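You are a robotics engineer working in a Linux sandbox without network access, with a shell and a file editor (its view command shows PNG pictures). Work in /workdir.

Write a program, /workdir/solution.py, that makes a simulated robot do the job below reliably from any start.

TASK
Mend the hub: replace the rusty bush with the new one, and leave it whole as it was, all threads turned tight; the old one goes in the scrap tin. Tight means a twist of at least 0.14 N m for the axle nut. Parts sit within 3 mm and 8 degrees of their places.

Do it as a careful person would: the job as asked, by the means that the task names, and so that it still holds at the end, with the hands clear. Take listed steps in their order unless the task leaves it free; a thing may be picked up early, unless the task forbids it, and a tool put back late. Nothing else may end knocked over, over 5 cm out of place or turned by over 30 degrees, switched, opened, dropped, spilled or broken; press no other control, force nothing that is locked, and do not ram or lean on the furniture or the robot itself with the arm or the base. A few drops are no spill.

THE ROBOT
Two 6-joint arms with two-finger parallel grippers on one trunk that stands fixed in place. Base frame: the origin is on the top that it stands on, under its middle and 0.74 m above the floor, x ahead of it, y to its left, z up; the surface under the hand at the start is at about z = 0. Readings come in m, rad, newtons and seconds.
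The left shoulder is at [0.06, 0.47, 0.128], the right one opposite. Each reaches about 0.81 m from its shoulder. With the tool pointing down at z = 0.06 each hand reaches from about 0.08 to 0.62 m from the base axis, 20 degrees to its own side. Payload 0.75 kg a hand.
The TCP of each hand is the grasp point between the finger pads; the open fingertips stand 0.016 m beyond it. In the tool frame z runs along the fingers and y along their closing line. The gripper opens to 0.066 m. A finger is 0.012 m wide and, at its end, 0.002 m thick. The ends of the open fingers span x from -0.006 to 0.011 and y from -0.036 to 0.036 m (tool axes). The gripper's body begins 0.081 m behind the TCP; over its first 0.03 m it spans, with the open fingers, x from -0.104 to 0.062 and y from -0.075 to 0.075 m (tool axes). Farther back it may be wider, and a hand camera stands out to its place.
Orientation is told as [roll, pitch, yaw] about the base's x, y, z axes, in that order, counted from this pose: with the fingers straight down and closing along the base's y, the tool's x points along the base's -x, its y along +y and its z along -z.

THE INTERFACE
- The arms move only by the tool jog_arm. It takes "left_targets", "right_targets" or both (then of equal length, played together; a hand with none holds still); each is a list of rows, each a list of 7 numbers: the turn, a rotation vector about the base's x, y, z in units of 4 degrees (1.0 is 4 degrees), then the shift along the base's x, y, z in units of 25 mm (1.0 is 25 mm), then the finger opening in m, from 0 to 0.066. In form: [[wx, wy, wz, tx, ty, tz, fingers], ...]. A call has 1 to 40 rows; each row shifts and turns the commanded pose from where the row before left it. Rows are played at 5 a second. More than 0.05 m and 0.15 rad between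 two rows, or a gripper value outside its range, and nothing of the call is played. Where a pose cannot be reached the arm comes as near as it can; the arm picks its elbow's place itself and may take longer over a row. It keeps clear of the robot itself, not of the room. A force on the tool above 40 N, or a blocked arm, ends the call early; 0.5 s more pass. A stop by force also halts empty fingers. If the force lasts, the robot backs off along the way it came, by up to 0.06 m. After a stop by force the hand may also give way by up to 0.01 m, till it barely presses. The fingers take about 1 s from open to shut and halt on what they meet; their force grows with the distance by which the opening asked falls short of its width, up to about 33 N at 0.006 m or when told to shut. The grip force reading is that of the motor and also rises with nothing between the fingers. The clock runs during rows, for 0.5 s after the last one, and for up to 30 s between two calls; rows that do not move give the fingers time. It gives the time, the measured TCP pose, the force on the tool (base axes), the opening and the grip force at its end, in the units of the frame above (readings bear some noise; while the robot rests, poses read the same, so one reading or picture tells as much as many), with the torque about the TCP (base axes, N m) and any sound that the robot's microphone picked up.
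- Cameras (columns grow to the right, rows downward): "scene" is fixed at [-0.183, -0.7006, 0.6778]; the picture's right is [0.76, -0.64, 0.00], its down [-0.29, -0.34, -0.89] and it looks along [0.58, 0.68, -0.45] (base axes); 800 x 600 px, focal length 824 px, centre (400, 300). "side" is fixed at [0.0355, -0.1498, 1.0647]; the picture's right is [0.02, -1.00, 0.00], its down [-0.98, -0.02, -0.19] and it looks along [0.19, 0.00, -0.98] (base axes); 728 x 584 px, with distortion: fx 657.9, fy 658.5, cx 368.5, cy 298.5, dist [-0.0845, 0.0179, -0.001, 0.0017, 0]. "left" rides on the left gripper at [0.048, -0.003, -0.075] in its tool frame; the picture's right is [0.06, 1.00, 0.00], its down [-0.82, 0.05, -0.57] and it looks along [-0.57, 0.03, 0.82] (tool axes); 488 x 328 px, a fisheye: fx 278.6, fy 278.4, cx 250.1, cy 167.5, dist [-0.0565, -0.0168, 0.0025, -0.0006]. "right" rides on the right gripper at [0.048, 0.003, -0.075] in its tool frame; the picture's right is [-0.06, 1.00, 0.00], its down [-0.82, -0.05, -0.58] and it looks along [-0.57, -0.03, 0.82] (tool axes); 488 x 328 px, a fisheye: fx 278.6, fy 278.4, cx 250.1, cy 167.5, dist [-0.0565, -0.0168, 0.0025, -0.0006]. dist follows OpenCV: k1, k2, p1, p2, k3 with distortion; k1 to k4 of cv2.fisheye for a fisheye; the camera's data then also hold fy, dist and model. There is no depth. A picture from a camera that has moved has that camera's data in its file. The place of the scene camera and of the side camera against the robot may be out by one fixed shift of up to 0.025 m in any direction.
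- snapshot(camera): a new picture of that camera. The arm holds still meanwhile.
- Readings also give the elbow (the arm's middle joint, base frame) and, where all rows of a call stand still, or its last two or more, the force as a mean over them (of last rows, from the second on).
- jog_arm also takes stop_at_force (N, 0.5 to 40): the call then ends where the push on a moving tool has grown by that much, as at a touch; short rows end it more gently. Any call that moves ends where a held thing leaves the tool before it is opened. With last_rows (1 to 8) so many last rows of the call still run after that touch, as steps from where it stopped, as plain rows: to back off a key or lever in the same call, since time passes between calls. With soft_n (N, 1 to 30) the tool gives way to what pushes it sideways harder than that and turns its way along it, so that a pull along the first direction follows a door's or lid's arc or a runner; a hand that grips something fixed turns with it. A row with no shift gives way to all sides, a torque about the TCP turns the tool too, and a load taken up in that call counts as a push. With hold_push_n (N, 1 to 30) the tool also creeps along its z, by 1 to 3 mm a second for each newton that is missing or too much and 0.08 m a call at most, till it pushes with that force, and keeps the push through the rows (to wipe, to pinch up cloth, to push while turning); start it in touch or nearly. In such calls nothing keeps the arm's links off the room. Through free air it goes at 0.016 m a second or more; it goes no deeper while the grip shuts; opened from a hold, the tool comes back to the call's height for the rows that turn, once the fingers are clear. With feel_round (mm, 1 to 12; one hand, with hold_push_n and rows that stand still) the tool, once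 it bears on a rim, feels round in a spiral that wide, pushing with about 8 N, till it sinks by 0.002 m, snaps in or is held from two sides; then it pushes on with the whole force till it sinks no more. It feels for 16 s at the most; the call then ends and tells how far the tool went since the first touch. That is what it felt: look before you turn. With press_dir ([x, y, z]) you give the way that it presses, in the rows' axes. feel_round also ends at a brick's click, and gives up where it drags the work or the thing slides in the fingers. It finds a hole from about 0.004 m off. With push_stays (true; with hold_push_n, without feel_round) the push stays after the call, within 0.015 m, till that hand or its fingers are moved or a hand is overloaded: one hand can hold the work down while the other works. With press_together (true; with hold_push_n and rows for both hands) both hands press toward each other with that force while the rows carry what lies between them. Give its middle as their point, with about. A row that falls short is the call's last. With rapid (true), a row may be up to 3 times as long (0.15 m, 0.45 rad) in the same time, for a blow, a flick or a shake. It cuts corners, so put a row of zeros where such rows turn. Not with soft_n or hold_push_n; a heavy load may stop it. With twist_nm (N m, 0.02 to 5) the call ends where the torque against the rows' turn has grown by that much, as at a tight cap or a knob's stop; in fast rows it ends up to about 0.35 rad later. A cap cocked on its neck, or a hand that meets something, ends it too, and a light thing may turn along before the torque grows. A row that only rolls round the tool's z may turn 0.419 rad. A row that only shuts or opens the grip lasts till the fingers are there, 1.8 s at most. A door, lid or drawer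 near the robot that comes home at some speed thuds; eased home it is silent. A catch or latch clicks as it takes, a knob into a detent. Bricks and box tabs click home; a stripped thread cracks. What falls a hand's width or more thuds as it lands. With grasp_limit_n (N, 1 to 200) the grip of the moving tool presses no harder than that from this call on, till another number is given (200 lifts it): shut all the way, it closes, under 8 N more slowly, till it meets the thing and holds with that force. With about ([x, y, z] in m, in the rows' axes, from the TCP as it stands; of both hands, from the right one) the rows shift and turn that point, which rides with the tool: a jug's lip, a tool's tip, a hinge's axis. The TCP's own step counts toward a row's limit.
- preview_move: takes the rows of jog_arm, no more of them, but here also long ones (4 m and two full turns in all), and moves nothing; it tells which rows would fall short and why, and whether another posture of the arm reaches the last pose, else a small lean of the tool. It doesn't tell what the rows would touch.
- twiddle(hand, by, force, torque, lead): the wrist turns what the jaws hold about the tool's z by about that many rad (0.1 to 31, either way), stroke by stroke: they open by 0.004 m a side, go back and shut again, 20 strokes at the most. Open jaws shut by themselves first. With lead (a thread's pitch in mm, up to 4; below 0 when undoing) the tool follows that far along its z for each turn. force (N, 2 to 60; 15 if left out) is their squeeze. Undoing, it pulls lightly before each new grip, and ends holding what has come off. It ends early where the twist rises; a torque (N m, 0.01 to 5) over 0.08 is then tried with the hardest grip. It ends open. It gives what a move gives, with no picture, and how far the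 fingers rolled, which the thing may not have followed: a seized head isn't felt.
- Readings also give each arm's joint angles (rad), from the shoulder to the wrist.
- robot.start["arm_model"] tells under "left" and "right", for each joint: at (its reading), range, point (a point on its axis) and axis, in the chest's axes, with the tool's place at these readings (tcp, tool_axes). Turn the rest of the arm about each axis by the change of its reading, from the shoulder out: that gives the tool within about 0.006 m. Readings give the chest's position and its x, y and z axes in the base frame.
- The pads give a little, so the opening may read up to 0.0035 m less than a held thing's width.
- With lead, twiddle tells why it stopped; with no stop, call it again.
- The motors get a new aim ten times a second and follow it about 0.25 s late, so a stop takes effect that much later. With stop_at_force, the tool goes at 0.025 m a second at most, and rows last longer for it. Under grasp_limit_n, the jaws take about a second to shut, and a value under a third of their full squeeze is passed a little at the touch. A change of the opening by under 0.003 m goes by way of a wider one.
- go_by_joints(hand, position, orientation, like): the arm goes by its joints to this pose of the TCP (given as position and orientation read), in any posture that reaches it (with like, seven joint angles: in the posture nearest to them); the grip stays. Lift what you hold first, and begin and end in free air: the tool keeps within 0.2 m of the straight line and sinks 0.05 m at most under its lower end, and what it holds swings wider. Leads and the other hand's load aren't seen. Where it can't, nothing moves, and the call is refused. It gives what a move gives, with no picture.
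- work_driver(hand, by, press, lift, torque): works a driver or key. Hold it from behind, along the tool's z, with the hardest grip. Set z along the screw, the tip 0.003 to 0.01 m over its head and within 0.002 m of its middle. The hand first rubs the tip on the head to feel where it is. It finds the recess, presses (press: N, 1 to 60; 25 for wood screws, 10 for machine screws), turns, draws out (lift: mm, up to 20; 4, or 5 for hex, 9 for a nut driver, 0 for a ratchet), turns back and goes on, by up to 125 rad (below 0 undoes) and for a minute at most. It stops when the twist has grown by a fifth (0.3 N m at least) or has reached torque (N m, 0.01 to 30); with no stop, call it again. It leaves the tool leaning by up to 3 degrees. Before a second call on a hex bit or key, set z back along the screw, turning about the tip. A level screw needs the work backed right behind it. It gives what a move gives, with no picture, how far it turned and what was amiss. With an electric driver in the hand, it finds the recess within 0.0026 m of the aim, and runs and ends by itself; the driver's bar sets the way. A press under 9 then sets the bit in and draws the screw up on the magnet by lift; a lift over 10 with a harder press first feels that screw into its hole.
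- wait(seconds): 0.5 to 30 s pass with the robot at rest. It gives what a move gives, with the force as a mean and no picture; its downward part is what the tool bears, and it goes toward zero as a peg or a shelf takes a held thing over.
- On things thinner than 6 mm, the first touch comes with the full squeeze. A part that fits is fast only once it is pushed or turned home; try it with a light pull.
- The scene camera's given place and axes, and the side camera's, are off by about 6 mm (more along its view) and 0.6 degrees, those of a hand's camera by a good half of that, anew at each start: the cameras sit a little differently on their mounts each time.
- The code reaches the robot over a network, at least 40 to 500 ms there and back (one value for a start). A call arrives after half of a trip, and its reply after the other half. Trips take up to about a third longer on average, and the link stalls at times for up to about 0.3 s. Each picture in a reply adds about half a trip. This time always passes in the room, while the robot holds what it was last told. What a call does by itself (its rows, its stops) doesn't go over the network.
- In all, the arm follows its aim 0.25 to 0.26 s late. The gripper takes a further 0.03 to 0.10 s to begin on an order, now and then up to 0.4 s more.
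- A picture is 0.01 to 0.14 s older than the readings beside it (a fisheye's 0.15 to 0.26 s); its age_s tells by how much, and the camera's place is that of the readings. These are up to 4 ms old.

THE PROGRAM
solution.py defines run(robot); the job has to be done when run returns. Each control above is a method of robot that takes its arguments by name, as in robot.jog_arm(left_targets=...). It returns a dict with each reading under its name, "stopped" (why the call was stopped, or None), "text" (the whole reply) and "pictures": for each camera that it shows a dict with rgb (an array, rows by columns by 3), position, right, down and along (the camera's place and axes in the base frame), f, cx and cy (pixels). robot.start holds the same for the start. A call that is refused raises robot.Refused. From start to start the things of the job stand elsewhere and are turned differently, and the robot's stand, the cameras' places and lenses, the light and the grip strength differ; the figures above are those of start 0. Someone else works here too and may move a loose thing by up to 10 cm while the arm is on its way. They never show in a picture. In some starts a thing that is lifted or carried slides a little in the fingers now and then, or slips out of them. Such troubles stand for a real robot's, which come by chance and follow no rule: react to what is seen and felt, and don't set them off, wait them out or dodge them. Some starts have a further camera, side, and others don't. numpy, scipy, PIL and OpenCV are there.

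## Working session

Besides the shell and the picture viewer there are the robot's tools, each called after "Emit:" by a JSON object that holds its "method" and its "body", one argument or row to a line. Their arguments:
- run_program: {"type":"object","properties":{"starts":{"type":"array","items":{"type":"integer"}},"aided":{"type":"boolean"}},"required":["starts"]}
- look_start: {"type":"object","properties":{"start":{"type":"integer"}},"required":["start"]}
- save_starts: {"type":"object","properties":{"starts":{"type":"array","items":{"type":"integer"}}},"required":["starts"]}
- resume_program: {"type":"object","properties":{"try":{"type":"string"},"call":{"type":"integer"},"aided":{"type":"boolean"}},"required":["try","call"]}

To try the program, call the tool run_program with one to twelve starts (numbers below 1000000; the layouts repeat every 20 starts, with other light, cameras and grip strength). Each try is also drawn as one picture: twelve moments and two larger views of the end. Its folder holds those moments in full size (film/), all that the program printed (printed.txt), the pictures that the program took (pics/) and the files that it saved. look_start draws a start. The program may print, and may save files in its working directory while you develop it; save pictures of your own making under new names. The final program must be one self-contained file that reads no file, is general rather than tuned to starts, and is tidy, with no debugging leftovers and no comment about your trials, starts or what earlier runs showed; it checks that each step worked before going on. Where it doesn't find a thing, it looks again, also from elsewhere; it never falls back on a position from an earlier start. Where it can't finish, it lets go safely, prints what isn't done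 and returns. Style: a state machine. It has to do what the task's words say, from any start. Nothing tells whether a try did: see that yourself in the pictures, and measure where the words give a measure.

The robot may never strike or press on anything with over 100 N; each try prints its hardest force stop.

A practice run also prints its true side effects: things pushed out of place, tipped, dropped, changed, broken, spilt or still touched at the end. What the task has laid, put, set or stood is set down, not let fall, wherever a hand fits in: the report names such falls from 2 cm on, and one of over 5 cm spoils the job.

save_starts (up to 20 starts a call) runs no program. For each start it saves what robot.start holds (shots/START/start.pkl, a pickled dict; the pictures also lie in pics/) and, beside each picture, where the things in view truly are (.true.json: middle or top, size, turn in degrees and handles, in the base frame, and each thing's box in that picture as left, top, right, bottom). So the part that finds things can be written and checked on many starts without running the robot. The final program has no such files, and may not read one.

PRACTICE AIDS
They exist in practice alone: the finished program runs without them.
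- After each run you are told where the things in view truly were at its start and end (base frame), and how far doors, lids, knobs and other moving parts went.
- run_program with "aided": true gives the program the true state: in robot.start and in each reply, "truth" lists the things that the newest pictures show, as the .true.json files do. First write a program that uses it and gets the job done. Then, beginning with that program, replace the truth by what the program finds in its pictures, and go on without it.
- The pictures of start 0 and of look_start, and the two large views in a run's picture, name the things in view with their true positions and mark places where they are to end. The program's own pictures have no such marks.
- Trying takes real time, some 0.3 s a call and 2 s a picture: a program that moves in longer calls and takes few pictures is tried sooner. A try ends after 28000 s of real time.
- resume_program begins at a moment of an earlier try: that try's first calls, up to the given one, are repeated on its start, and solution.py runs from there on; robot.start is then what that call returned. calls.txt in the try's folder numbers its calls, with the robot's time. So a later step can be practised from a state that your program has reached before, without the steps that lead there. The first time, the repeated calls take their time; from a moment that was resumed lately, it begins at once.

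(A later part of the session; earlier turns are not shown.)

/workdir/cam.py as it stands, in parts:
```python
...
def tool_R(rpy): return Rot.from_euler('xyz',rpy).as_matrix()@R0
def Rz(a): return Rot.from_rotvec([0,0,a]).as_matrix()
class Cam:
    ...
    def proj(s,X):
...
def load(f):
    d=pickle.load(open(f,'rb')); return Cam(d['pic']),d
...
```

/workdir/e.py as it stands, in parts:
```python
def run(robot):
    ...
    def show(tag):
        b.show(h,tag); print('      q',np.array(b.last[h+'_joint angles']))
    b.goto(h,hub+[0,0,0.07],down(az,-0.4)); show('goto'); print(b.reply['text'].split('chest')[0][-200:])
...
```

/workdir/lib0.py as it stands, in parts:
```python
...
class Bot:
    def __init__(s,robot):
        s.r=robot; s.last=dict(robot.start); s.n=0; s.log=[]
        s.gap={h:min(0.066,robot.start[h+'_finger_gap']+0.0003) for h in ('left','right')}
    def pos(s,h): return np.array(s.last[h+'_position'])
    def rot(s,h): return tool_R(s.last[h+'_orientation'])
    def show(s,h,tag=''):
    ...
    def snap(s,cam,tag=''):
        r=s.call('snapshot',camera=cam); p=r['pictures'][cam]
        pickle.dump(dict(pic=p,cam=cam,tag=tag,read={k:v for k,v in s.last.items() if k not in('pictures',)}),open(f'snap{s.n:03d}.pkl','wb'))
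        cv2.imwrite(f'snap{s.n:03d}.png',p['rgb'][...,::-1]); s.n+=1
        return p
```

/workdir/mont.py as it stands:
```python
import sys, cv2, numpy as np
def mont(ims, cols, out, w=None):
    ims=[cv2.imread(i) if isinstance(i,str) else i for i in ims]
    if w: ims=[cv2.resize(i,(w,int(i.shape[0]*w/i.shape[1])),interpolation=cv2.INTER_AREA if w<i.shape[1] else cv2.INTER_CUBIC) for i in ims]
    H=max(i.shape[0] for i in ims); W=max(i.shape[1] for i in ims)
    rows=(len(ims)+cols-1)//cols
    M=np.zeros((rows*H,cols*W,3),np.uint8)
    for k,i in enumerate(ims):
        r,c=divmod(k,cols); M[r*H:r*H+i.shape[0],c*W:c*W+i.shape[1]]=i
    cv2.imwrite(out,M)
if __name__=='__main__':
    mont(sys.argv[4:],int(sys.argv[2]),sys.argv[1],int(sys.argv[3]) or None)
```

View /workdir/v/a.png

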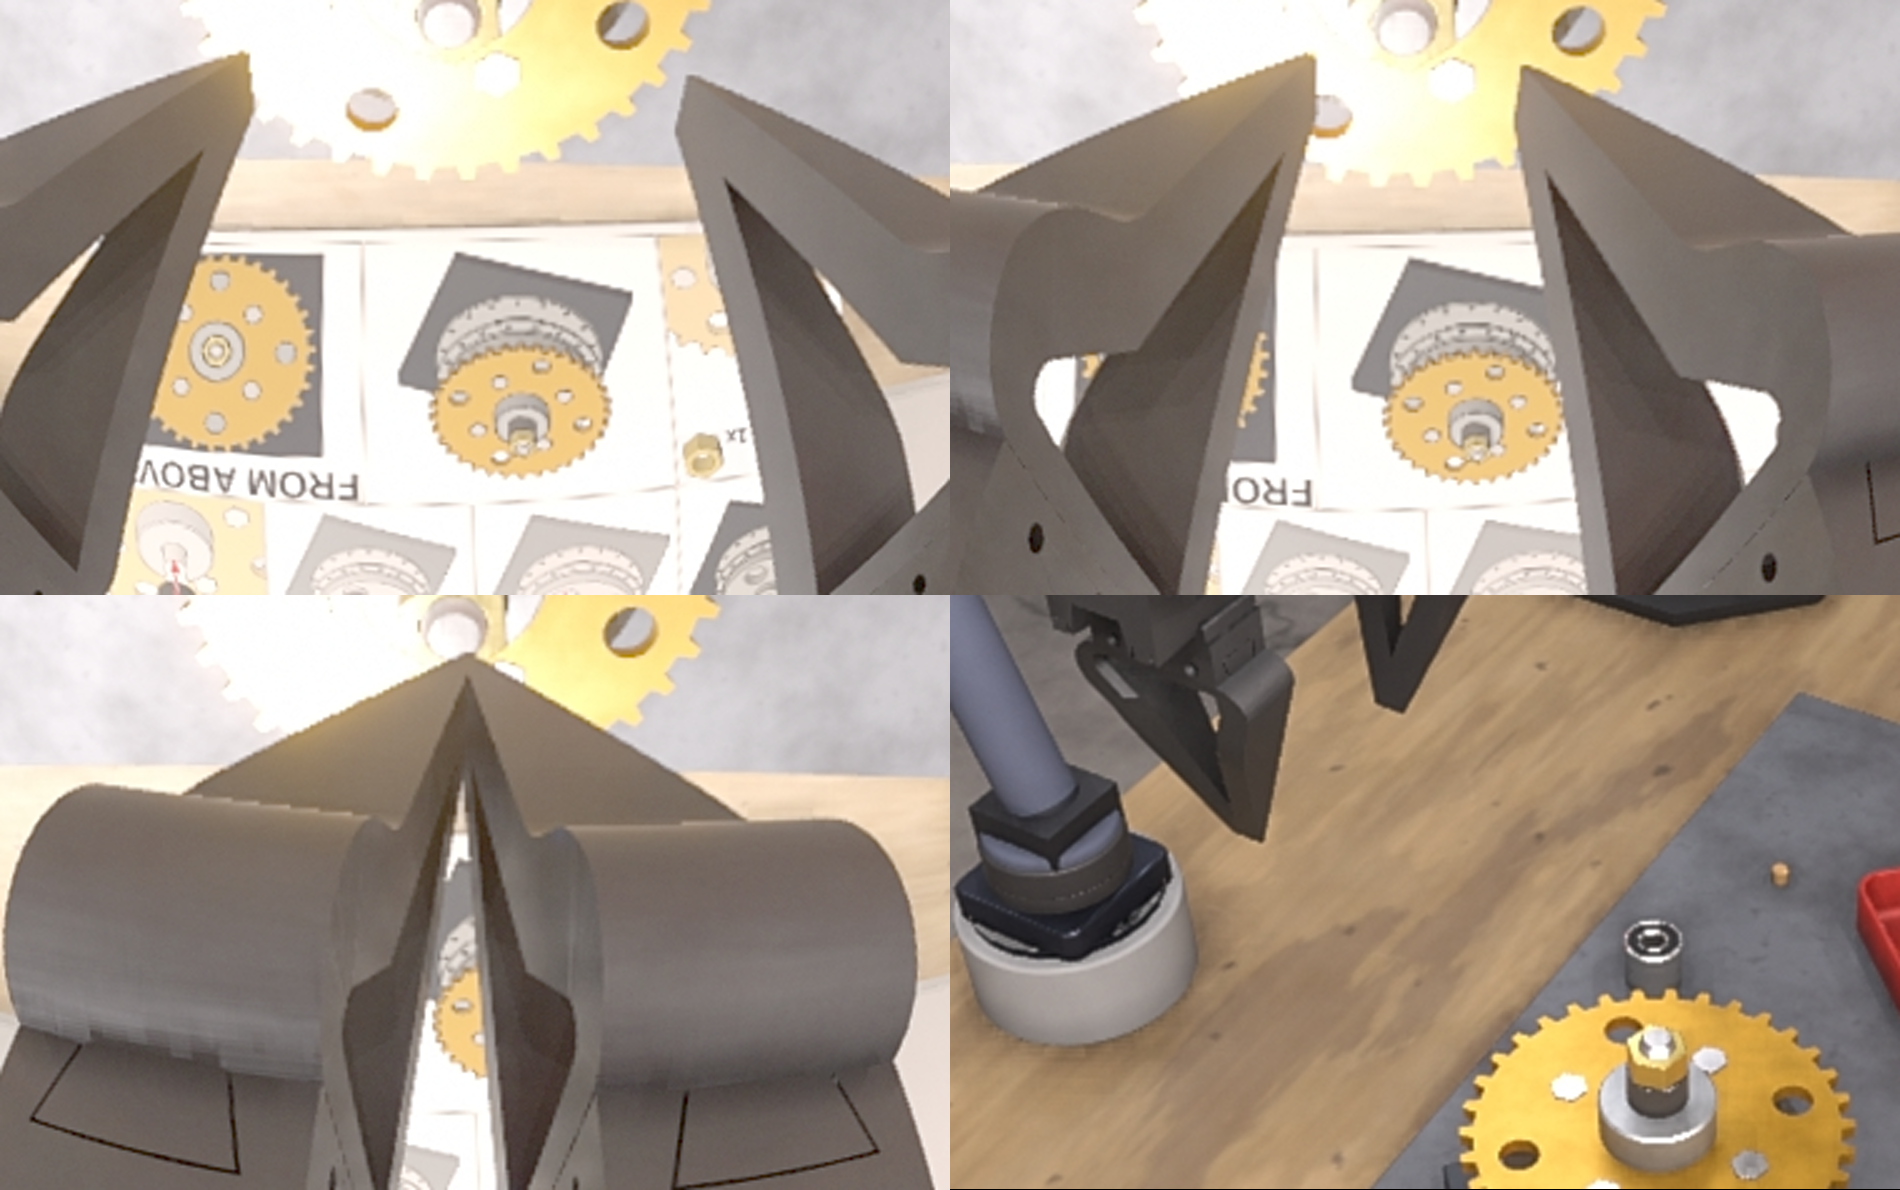

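```bash
cd /workdir; cat >> cam.py <<'E'
def sample(img,uv):
    uv=uv.astype(np.float32)
    return cv2.remap(img,uv[...,0],uv[...,1],cv2.INTER_CUBIC,borderMode=cv2.BORDER_REPLICATE)
def edge_hits(img,uv,n,reach,sign=None):
    s=np.arange(-reach-1.5,reach+1.51,0.5)
    t=np.stack([-n[:,1],n[:,0]],1)
    prof=sum(sample(img,uv[:,None]+n[:,None]*s[None,:,None]+t[:,None]*k) for k in (-0.7,0,0.7))/3
    d=(prof[:,2:]-prof[:,:-2]); s=s[1:-1]
    g=np.linalg.norm(d,axis=2)/np.sqrt(d.shape[2])
    if sign is not None: g=np.where(d.mean(2)*np.reshape(sign,(-1,1))>=0,g,0)
    peak=(g[:,1:-1]>=g[:,:-2])&(g[:,1:-1]>g[:,2:])
    i=np.argmax(np.where(peak,g[:,1:-1]*np.exp(-0.5*(s[1:-1]/reach)**2),0),1)+1
    r=np.arange(len(uv)); a,b,c=g[r,i-1],g[r,i],g[r,i+1]
    off=s[i]+0.5*np.clip(0.5*(a-c)/np.minimum(a-2*b+c,-1e-6),-1,1)
    return off,np.where(peak.any(1),b,0), np.sign(d[r,i].mean(1))
def image_normals(c,P,T):
    uv=c.proj(P); t=c.proj(P+T*1e-4)-uv; t/=np.linalg.norm(t,axis=1,keepdims=True)+1e-12
    return uv,np.stack([t[:,1],-t[:,0]],1)
def inside(c,uv,m=4):
    h,w=c.rgb.shape[:2]
    return (uv[:,0]>m)&(uv[:,0]<w-1-m)&(uv[:,1]>m)&(uv[:,1]<h-1-m)&(np.linalg.norm(uv-c.c,axis=1)<255)
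E
cat > t2.py <<'E'
from cam import *
from scipy.optimize import least_squares
from scipy.sparse import lil_matrix
import glob
items=[]
for i in range(20):
    s=pickle.load(open(f'shots/{i}/start.pkl','rb'))
    for h in ('left','right'): items.append((Cam(s['pictures'][h]),h,0.033,(i,h)))
for f,g in (('runs/002_start1/snap002.pkl',0.015),('runs/002_start1/snap003.pkl',0.0)):
    c,d=load(f); items.append((c,'left',g,(1,'left')))
keys=sorted({it[3] for it in items})
mount={}
for h in ('left','right'):
    ps=[];Rs=[]
    for i in range(20):
        s=pickle.load(open(f'shots/{i}/start.pkl','rb')); c=Cam(s['pictures'][h]); R=tool_R(s[h+'_orientation'])
        ps.append(R.T@(c.p-s[h+'_position'])); Rs.append(R.T@c.R)
    mount[h]=(np.mean(ps,0),Rot.from_matrix(Rs).mean().as_matrix()); print(h,mount[h][0]*1000,mount[h][1].T)
def finger(G,g):
    xa,za,xb,ya,xc,yc,yd,xe,ye=G*1e-3
    out=[];tan=[];part=[]
    for s in (-1,1):
        A=np.array([xa,s*(g+ya),za]);B=np.array([xb,s*(g+ya),za]);C=np.array([xc,s*(g+yc),-0.03]);D=np.array([xa,s*(g+yd),za]);E=np.array([xe,s*(g+ye),-0.015])
        for k,(p,q,lo,hi,n) in enumerate(((A,B,0.25,0.75,8),(B,C,0.06,0.95,24),(E,D,0.05,0.92,20))):
            u=np.linspace(lo,hi,n)[:,None]; out.append(p+(q-p)*u); tan.append(np.tile((q-p)/np.linalg.norm(q-p)*-s,(n,1))); part+= [k]*n
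    return np.concatenate(out),np.concatenate(tan),np.array(part)
def tocam(P,h,x):
    p,R=mount[h]; R=R@Rot.from_rotvec(x[3:6]*1e-3).as_matrix(); return (P-p-x[:3]*1e-3)@R,R
G=np.array([6,16,-6,0,-22,2.5,2,15,18.]); X={k:np.zeros(6) for k in keys}
for reach in (14,8,4,2,2):
    obs=[]
    for c,h,g,k in items:
        P,T,part=finger(G,g); Pc,R=tocam(P,h,X[k]); uv,n=image_normals(c,Pc,T@R)
        img=np.sqrt(c.rgb.astype(np.float32)*255) if 0 else c.rgb.astype(np.float32)
        off,st,sg=edge_hits(img,uv,n,reach,np.ones(len(uv)))
        ok=(st>8)&inside(c,uv)
        if g==0: ok&=(part==2)|((part==1)&(P[:,2]<-0.01))
        obs.append((uv+n*off[:,None],n,ok))
    def res(x):
        r=[]
        for (c,h,g,k),(q,n,ok) in zip(items,obs):
            j=keys.index(k); Pc,_=tocam(finger(x[:9],g)[0],h,x[9+6*j:15+6*j]); r.append((((c.proj(Pc)-q)*n).sum(1)/0.4)[ok])
        return np.concatenate(r+[x[9:]/np.tile([3,3,3,4,4,4.],len(keys)),[(x[1]-16)/1.0,(x[3])/0.3]])
    x0=np.r_[G,np.concatenate([X[k] for k in keys])]
    S=lil_matrix((len(res(x0)),len(x0))); a=0
    for it,o in zip(items,obs):
        m=o[2].sum(); j=keys.index(it[3]); S[a:a+m,:9]=1; S[a:a+m,9+6*j:15+6*j]=1; a+=m
    for j in range(6*len(keys)): S[a+j,9+j]=1
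    S[-2:,:9]=1
    s=least_squares(res,x0,jac_sparsity=S,loss='soft_l1',max_nfev=25,x_scale='jac')
    G=s.x[:9]; X={k:s.x[9+6*j:15+6*j] for j,k in enumerate(keys)}
    print(reach,G,np.median(abs(s.fun))*0.4,a)
A=np.array(list(X.values())); print(A[::2].mean(0),A[1::2].mean(0),A.std(0)); print(A[:8])
from mont import mont
ims=[]
for c,h,g,k in items[:4]+items[-2:]:
    P,T,part=finger(G,g); uv=c.proj(tocam(P,h,X[k])[0]); im=cv2.resize(c.rgb[...,::-1],None,fx=2,fy=2,interpolation=cv2.INTER_CUBIC)
    for u in uv: cv2.circle(im,tuple(np.round((u+0.5)*2-0.5).astype(int)),1,(0,255,0),-1)
    ims.append(im[180:,160:860])
mont(ims,3,'v/a.png',600)
E
time python3 t2.py
```

```text
left [ 48.011   -2.7841 -74.0049] [[ 0.0599  0.9982 -0.0004]
 [-0.8166  0.0488 -0.5752]
 [-0.5741  0.0348  0.818 ]]
right [ 47.7844   2.5969 -75.3225] [[-0.0598  0.9982 -0.    ]
 [-0.8165 -0.0489 -0.5752]
 [-0.5742 -0.0344  0.818 ]]
14 [  6.802   16.758   -2.2888   0.1014 -17.1201   3.4494   4.5055  14.2158  12.7549] 0.2430811844837204 4089
8 [  7.9146  16.242   -2.3506   0.1207 -15.6968   2.9958   0.9333  14.6586  12.6126] 0.11815726927891346 4233
4 [  8.8264  16.1182  -1.6726   0.079  -14.942    2.9488  -0.2799  15.4066  12.1585] 0.10528310400544039 4242
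2 [  8.9808  16.0842  -1.5186   0.0527 -14.8731   2.9878  -0.3429  15.5535  12.131 ] 0.09922085094414393 4216
2 [  9.0152  16.0747  -1.4998   0.0521 -14.8465   2.9852  -0.3983  15.5559  12.1739] 0.09818212477497552 4212
[ 0.0395 -0.0202 -1.2882  0.3609 -0.7905 -1.4134] [-0.1955  0.8415  0.8046 -0.1502 -2.6364  2.2242] [2.0273 1.7743 4.5374 3.6325 4.2658 5.8214]
[[ 1.3457  0.3112 -7.3574 -0.7087  0.2739  4.0341]
 [ 2.5181 -1.0088 -2.6514  2.5621 -3.3508 -0.6106]
 [ 1.431   1.8299 -2.7409  1.4799 -6.0298 -1.1414]
 [-0.9698 -1.6779  0.2879  1.1272 -5.403  -1.8125]
 [-3.957  -0.3256  3.2664  1.2792  2.4394 -0.1286]
 [ 0.1477  1.5311 -1.6431  0.7958 -3.657   1.7528]
 [-1.2542 -0.4525 -2.6221 -5.8677  3.1848  3.073 ]
 [-0.4545  3.0031  1.2138  3.3751  0.0244 -1.0667]]
real	0m20.914s
user	0m20.568s
sys	0m0.261s
```

View /workdir/v/a.png

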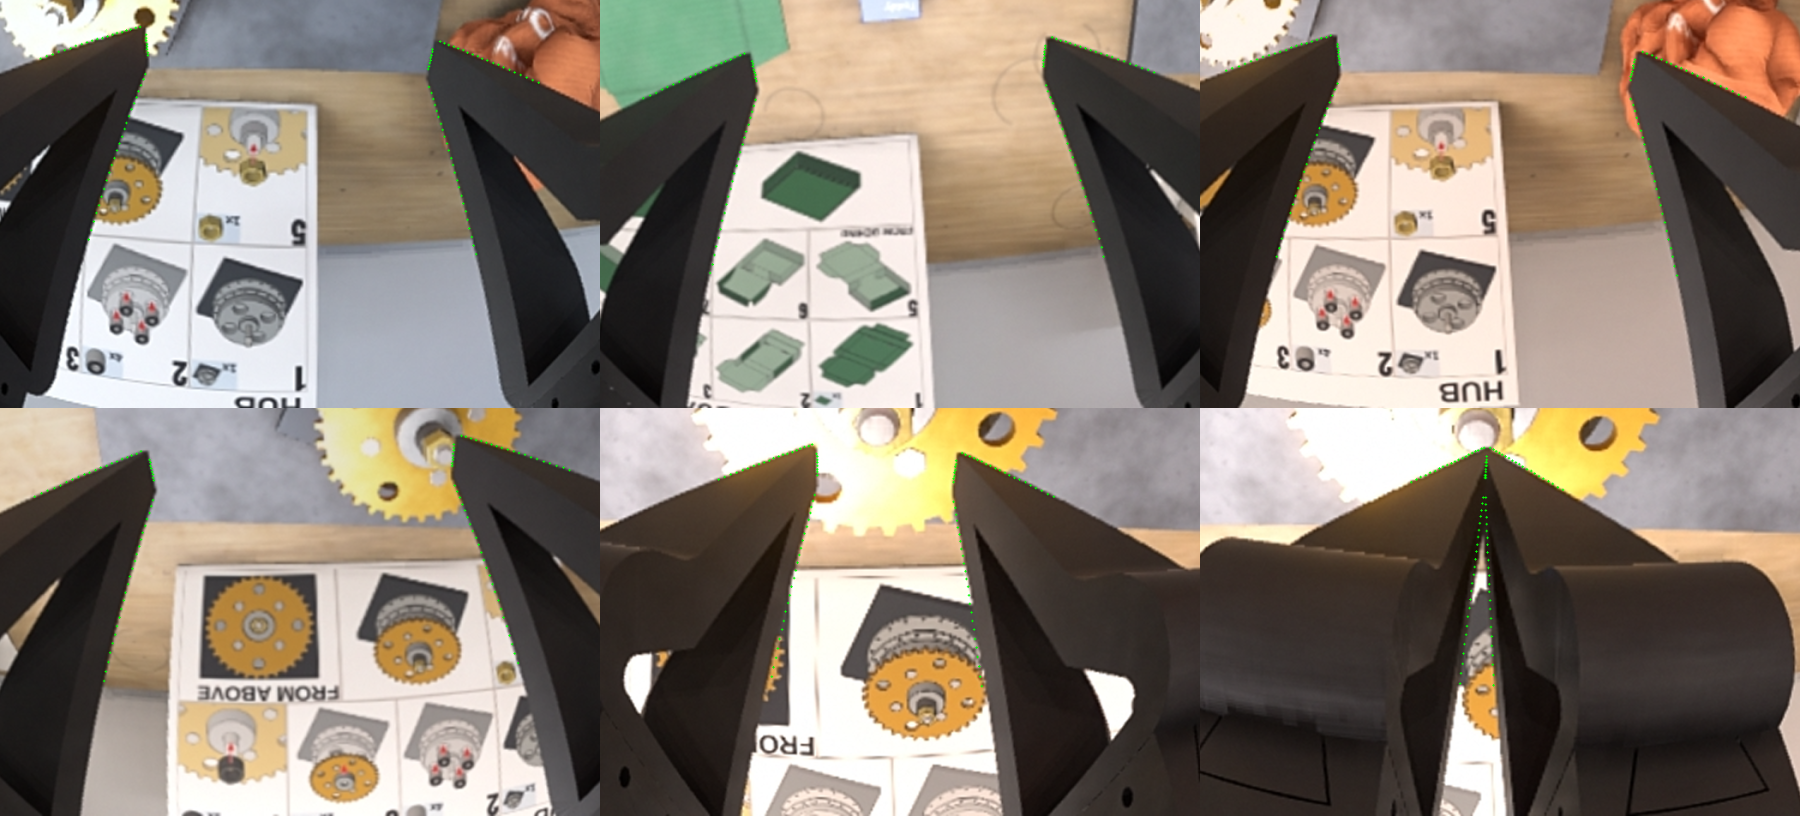

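```bash
cd /workdir; cat >> cam.py <<'E'
def ring(r,z,n,centre=(0,0),flip=1,a0=0.):
    a=a0+np.arange(n)*2*np.pi/n; c,s=np.cos(a),np.sin(a)
    return np.stack([centre[0]+r*c,centre[1]+r*s,np.full(n,z)],1),np.stack([c,s,0*a],1)*flip
def polyedges(V,z,us=(0.3,0.5,0.7),which=None):
    V=np.asarray(V); W=np.roll(V,-1,0)
    if which is not None: V,W=V[which],W[which]
    d=W-V; n=np.stack([d[:,1],-d[:,0],0*d[:,0]],1); n/=np.linalg.norm(n,axis=1,keepdims=True)
    P=np.concatenate([V+d*u for u in us]); return np.c_[P,np.full(len(P),z)],np.tile(n,(len(us),1))
def hexagon(r,z,centre=(0,0),a0=0.,us=(0.3,0.5,0.7)):
    return polyedges(ring(r,z,6,centre,a0=a0)[0][:,:2],z,us)
MOUNT={'left':(np.array([48.0,-2.8,-74.0])*1e-3,np.array([[0.0599,0.9982,-0.0004],[-0.8166,0.0488,-0.5752],[-0.5741,0.0348,0.818]]).T),
 'right':(np.array([47.8,2.6,-75.3])*1e-3,np.array([[-0.0598,0.9982,0],[-0.8165,-0.0489,-0.5752],[-0.5742,-0.0344,0.818]]).T)}
def finger(g,G=np.array([9.0,16.07,-1.5,0.05,-14.85,2.98,-0.4,15.55,12.17])):
    xa,za,xb,ya,xc,yc,yd,xe,ye=G*1e-3
    out=[];tan=[]
    for s in (-1,1):
        A=np.array([xa,s*(g+ya),za]);B=np.array([xb,s*(g+ya),za]);C=np.array([xc,s*(g+yc),-0.03]);D=np.array([xa,s*(g+yd),za]);E=np.array([xe,s*(g+ye),-0.015])
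        for k,(p,q,lo,hi,n) in enumerate(((A,B,0.25,0.75,8),(B,C,0.06,0.95,24),(E,D,0.05,0.92,20))):
            u=np.linspace(lo,hi,n)[:,None]; out.append(p+(q-p)*u); tan.append(np.tile((q-p)/np.linalg.norm(q-p)*-s,(n,1)))
    return np.concatenate(out),np.concatenate(tan)
from scipy.optimize import least_squares
def calib(c,h,g=0.033):
    p,R=MOUNT[h]; P,T=finger(g); x=np.zeros(6); img=c.rgb.astype(np.float32)
    def tc(x):
        RR=R@Rot.from_rotvec(x[3:6]*1e-3).as_matrix(); return (P-p-x[:3]*1e-3)@RR,RR
    for reach in (18,10,5,2,2):
        Pc,RR=tc(x); uv,n=image_normals(c,Pc,T@RR); off,st,_=edge_hits(img,uv,n,reach,np.ones(len(uv))); q=uv+n*off[:,None]; ok=st>8
        s=least_squares(lambda x:np.r_[(((c.proj(tc(x)[0])-q)*n).sum(1)/0.5)[ok],x/[3,3,5,4,4,4.]],x,loss='soft_l1'); x=s.x
    return p+x[:3]*1e-3,tc(x)[1],x
E
cat > t3.py <<'E'
from cam import *
import glob
from mont import mont
names='rout rroot wtip wroot phase rhc rh rbc rb zb rboss zboss rax zax rnut znut'.split()
G0=np.array([69,64,3.4,5.2,2.5,49,7,36,6.5,0.5,21,16,5.5,45,10.5,41.])
def model(G):
    g=dict(zip(names,G*1e-3)); parts=[]
    V=[]
    for k in range(34):
        a=np.radians(G[4])+k*2*np.pi/34
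        for r,w in ((g['rroot'],-g['wroot']),(g['rout'],-g['wtip']),(g['rout'],g['wtip']),(g['rroot'],g['wroot'])):
            V.append([r*np.cos(a+w/2/r),r*np.sin(a+w/2/r)])
    parts.append(polyedges(V,0,(0.5,)))
    parts.append([np.concatenate(x) for x in zip(*[ring(g['rh'],0,12,(g['rhc']*np.cos(a),g['rhc']*np.sin(a)),-1) for a in np.arange(4)*np.pi/2])])
    parts.append([np.concatenate(x) for x in zip(*[hexagon(g['rb'],g['zb'],(g['rbc']*np.cos(a),g['rbc']*np.sin(a)),us=(0.35,0.65)) for a in np.arange(4)*np.pi/2+np.pi/4])])
    parts.append(ring(g['rboss'],g['zboss'],36)); parts.append(ring(g['rboss'],0,36))
    parts.append(ring(g['rax'],g['zax'],20)); parts.append(hexagon(g['rnut'],g['znut']))
    return np.concatenate([p[0] for p in parts]),np.concatenate([p[1] for p in parts]),np.concatenate([[i]*len(p[0]) for i,p in enumerate(parts)])
def hidden(P,eye,cyls):
    bad=np.zeros(len(P),bool)
    for r,z0,z1 in cyls:
        for z in np.linspace(z0,z1,6):
            k=(z-P[:,2])/(eye[2]-P[:,2]); Q=P+(eye-P)*k[:,None]
            bad|=(k>1e-3)&(np.hypot(Q[:,0],Q[:,1])<r)
    return bad
items=[]
for run,hub,yaw in (('002_start1',[0.335,0.011,0.109],-115),('003_start13',[0.321,0.059,0.109],-94)):
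    st=pickle.load(open('shots/'+run.split('start')[1]+'/start.pkl','rb'))
    M={h:calib(Cam(st['pictures'][h]),h) for h in MOUNT}; print({h:M[h][2] for h in M})
    for f in sorted(glob.glob(f'runs/{run}/snap*.pkl')):
        c,d=load(f); h=d['cam']
        if d['read'][h+'_finger_gap']<0.06: continue
        Rt=c.R@MOUNT[h][1].T; pt=c.p-Rt@MOUNT[h][0]
        Rc=Rt@M[h][1]; pc=pt+Rt@M[h][0]
        items.append(dict(c=c,h=h,M=M[h],Rt=Rt,pt=pt,R=Rc.T@Rz(np.radians(yaw)),t=Rc.T@(np.array(hub)-pc),hub=np.array(hub),yaw=yaw,q=np.array(d['read'][h+'_joint angles']),f=f))
def observe(it,G,reach,use):
    c=it['c']; P,N,part=model(G); R,t=it['R'],it['t']; eye=-R.T@t
    facing=((eye-P)*N).sum(1)/np.linalg.norm(eye-P,axis=1)
    ok=np.isin(part,use)&np.where(part==4,facing>0.05,(facing<0.05)|(part==2))&~hidden(P,eye,[(0.0225,0.002,0.016) ,(0.012,0.017,0.041)])|((part>=5)&np.isin(part,use)&(facing<0))
    ok|=(part==4)&(4 in use)&(facing>0.05)
    T=np.cross([0,0,1],N); uv,n=image_normals(c,P@R.T+t,T@R.T)
    n*=np.sign(((c.proj((P+N*1e-4)@R.T+t)-uv)*n).sum(1))[:,None]
    dark=cv2.dilate((c.rgb.max(2)<70).astype(np.uint8),np.ones((5,5)))
    off,st,sg=edge_hits(c.rgb.astype(np.float32),uv,n,reach)
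    ui=np.clip(np.round(uv).astype(int),0,[487,327])
    ok&=inside(c,uv)&(st>3)&~((dark[ui[:,1],ui[:,0]]>0)&(uv[:,1]>105))
    return uv+n*off[:,None],n,ok,sg
def coarse(it):
    c=it['c']; best=(-1,)
    img=cv2.GaussianBlur(c.rgb[...,0].astype(np.float32),(0,0),1.5)
    ins=[];outs=[]
    for a in np.arange(4)*np.pi/2:
        ctr=(0.049*np.cos(a),0.049*np.sin(a)); ins.append(ring(0.0095,0,8,ctr)[0]); outs.append(ring(0.004,0,8,ctr)[0])
    ins.append(ring(0.061,0,48)[0]); outs.append(ring(0.072,0,48)[0]); ins=np.concatenate(ins); outs=np.concatenate(outs)
    g=np.arange(-0.02,0.0201,0.002); D=np.stack(np.meshgrid(g,g,g[::2]*0.7),-1).reshape(-1,1,3)
    for dy in np.radians([-6,-3,0,3,6]):
        a=c.proj((ins@Rz(dy).T+D)@it['R'].T+it['t']); b=c.proj((outs@Rz(dy).T+D)@it['R'].T+it['t'])
        sc=np.clip(sample(img,a)-sample(img,b),-40,60).mean(1); k=sc.argmax()
        if sc[k]>best[0]: best=(sc[k],D[k,0],dy)
    it['t']=it['t']+it['R']@best[1]; it['R']=it['R']@Rz(best[2])
def upd(it,x): return it['R']@Rot.from_rotvec(x[:3]*1e-2).as_matrix(),it['t']+x[3:6]*1e-3
def resid(it,G,x,o,mdl=None):
    P=(mdl or model(G))[0]; R,t=upd(it,x); q,n,ok,sg=o
    return ((((it['c'].proj(P@R.T+t)-q)*n).sum(1)+x[6]*sg)/0.3)[ok]
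G=G0.copy()
for it in items:
    coarse(it)
    for reach,use in ((5,[1,2,3]),(3,[1,2,3]),(3,[0,1,2,3]),(2,[0,1,2,3])):
        o=observe(it,G,reach,use); m=model(G)
        s=least_squares(lambda x:np.r_[resid(it,G,x,o,m),x/[3,3,5,5,5,5,0.1]],np.zeros(7),loss='cauchy',f_scale=reach); it['R'],it['t']=upd(it,s.x)
from scipy.sparse import lil_matrix
for rep in range(3):
    obs=[observe(it,G,2,[0,1,2,3,4,5,6]) for it in items]
    def res(x):
        m=model(x[:16]); return np.concatenate([resid(it,None,x[16+7*j:23+7*j],o,m) for j,(it,o) in enumerate(zip(items,obs))]+[[(x[0]-69)*100]])
    x0=np.r_[G,np.zeros(7*len(items))]; S=lil_matrix((len(res(x0)),len(x0))); a=0; S[:,:16]=1
    for j,o in enumerate(obs): S[a:a+o[2].sum(),16+7*j:23+7*j]=1; a+=o[2].sum()
    s=least_squares(res,x0,jac_sparsity=S,loss='cauchy',x_scale='jac',max_nfev=30); G=s.x[:16]
    for j,it in enumerate(items): it['R'],it['t']=upd(it,s.x[16+7*j:23+7*j]); it['b']=s.x[22+7*j]
    print(dict(zip(names,np.round(G,2).tolist())),np.median(abs(s.fun))*0.3)
ims=[]
for it,o in zip(items,obs):
    Rw=Rz(np.radians(it['yaw'])); Rc=Rw@it['R'].T; pc=it['hub']-Rc@it['t']; Rt=Rc@it['M'][1].T; pt=pc-Rt@it['M'][0]
    w=Rot.from_matrix(Rt@it['Rt'].T).as_rotvec(); az=-it['q'][0] if it['h']=='left' else it['q'][0]
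    print(it['h'],it['q'],'dp(u,v,z)',np.round(Rz(-az)@(pt-it['pt'])*1000,1),'dw',np.round(np.degrees(Rz(-az)@w),2),round(it['b'],2),o[2].sum())
    uv=it['c'].proj(model(G)[0]@it['R'].T+it['t'])[o[2]]; im=cv2.resize(it['c'].rgb[...,::-1],None,fx=3,fy=3,interpolation=cv2.INTER_CUBIC)
    for u in uv: cv2.circle(im,tuple(np.round((u+0.5)*3-0.5).astype(int)),2,(255,0,0),-1)
    ims.append(im[:640,330:1200])
mont(ims[1::3],3,'v/a.png',600)
E
time python3 t3.py
```

```text
{'left': array([ 1.6455,  1.4311, -2.7163, -0.7167, -2.3367, -1.3715]), 'right': array([-0.9888, -1.7128,  0.2729,  0.9826, -5.0398, -1.8139])}
{'left': array([ 2.3816,  0.4372, -0.7128,  0.799 ,  1.1087, -5.6556]), 'right': array([-3.5626, -0.6816,  5.0057, -1.872 ,  0.2131,  5.1192])}
{'rout': 68.96, 'rroot': 64.1, 'wtip': 3.8, 'wroot': 5.46, 'phase': 2.45, 'rhc': 49.14, 'rh': 7.03, 'rbc': 36.24, 'rb': 6.56, 'zb': 1.59, 'rboss': 20.55, 'zboss': 15.0, 'rax': 5.36, 'zax': 43.55, 'rnut': 10.53, 'znut': 40.16} 0.15868818670726945
{'rout': 68.98, 'rroot': 64.12, 'wtip': 3.85, 'wroot': 5.5, 'phase': 2.46, 'rhc': 49.12, 'rh': 7.01, 'rbc': 36.24, 'rb': 6.57, 'zb': 1.64, 'rboss': 20.5, 'zboss': 15.0, 'rax': 5.54, 'zax': 42.53, 'rnut': 10.51, 'znut': 40.19} 0.15195730055393245
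{'rout': 69.0, 'rroot': 64.14, 'wtip': 3.9, 'wroot': 5.48, 'phase': 2.46, 'rhc': 49.14, 'rh': 7.0, 'rbc': 36.24, 'rb': 6.58, 'zb': 1.66, 'rboss': 20.51, 'zboss': 15.0, 'rax': 5.71, 'zax': 41.62, 'rnut': 10.49, 'znut': 40.18} 0.15044252249182577
left [1.019 0.731 0.    0.333 0.    2.075 1.016] dp(u,v,z) [  0.3   3.3 -10.2] dw [ 3.67  1.98 -2.55] 0.12 159
left [ 1.035  0.721  0.     0.56  -0.002  1.845  1.033] dp(u,v,z) [ 2.2  4.2 -7.4] dw [ 4.46  2.14 -3.6 ] 0.11 171
left [1.023 0.757 0.    0.473 0.023 1.911 0.239] dp(u,v,z) [ 2.5  3.2 -7.9] dw [ 4.1   2.37 -3.37] 0.11 169
left [ 1.023  0.766  0.     0.522  0.017  1.869 -0.55 ] dp(u,v,z) [ 2.2  2.9 -6.6] dw [ 4.07  2.31 -3.62] 0.16 176
left [ 1.035  0.88   0.     0.253 -0.019  2.037  1.824] dp(u,v,z) [ -4.    2.6 -10.4] dw [ 4.13  1.98 -2.94] 0.04 163
right [1.019 0.784 0.    0.257 0.    2.101 1.016] dp(u,v,z) [ 2.5  2.  -1. ] dw [ 1.55 -1.22  1.53] 0.04 188
right [1.033 0.838 0.    0.265 0.    2.04  1.031] dp(u,v,z) [ 1.4  1.9 -1.6] dw [ 1.59 -1.12  1.46] 0.06 179
right [1.042 0.871 0.    0.243 0.    2.033 0.763] dp(u,v,z) [ 2.5  1.8 -0.9] dw [ 1.58 -1.06  1.42] 0.15 180
right [1.042 0.894 0.    0.265 0.012 2.011 0.415] dp(u,v,z) [ 2.4  2.2 -2.2] dw [ 1.47 -1.02  1.13] 0.13 180
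left [ 1.     0.168  0.     1.464  0.01   1.122 -0.003] dp(u,v,z) [-1.5  6.6 -3.8] dw [-0.96  2.09  1.44] 0.2 123
left [ 1.004  0.187  0.     1.456  0.01   1.126 -0.003] dp(u,v,z) [-2.1  6.7 -3.4] dw [-1.03  1.92  1.4 ] 0.17 129
left [ 1.004  0.279  0.     1.323  0.     1.318 -0.007] dp(u,v,z) [-2.4  6.8 -2.3] dw [-0.69  1.98  1.52] 0.16 154
left [ 1.004  0.463  0.     1.045  0.002  1.634 -0.005] dp(u,v,z) [-2.8  7.2 -0.7] dw [-0.63  2.07  1.5 ] 0.2 182
left [ 1.009  0.105  0.     1.703 -0.01   0.763  0.012] dp(u,v,z) [-0.7  6.9 -4.2] dw [-1.33  1.99  1.23] 0.04 107
left [ 1.007  0.473  0.     1.025 -0.012  1.658  0.792] dp(u,v,z) [-3.3  7.4 -0.8] dw [-0.26  1.98  1.54] 0.16 182
left [ 1.009  0.476  0.     1.021 -0.012  1.651  1.606] dp(u,v,z) [-4.3  7.5 -0.4] dw [-0.21  2.    1.5 ] 0.01 164
left [ 1.004  0.485  0.     1.009  0.01   1.677 -0.796] dp(u,v,z) [-3.3  6.7 -0.4] dw [-0.66  2.01  1.45] 0.1 189
left [ 1.004  0.487  0.     1.031  0.009  1.648 -1.602] dp(u,v,z) [-3.6  6.3 -0.3] dw [-0.81  2.07  1.45] 0.01 178
real	0m22.898s
user	0m21.443s
sys	0m0.808s
```

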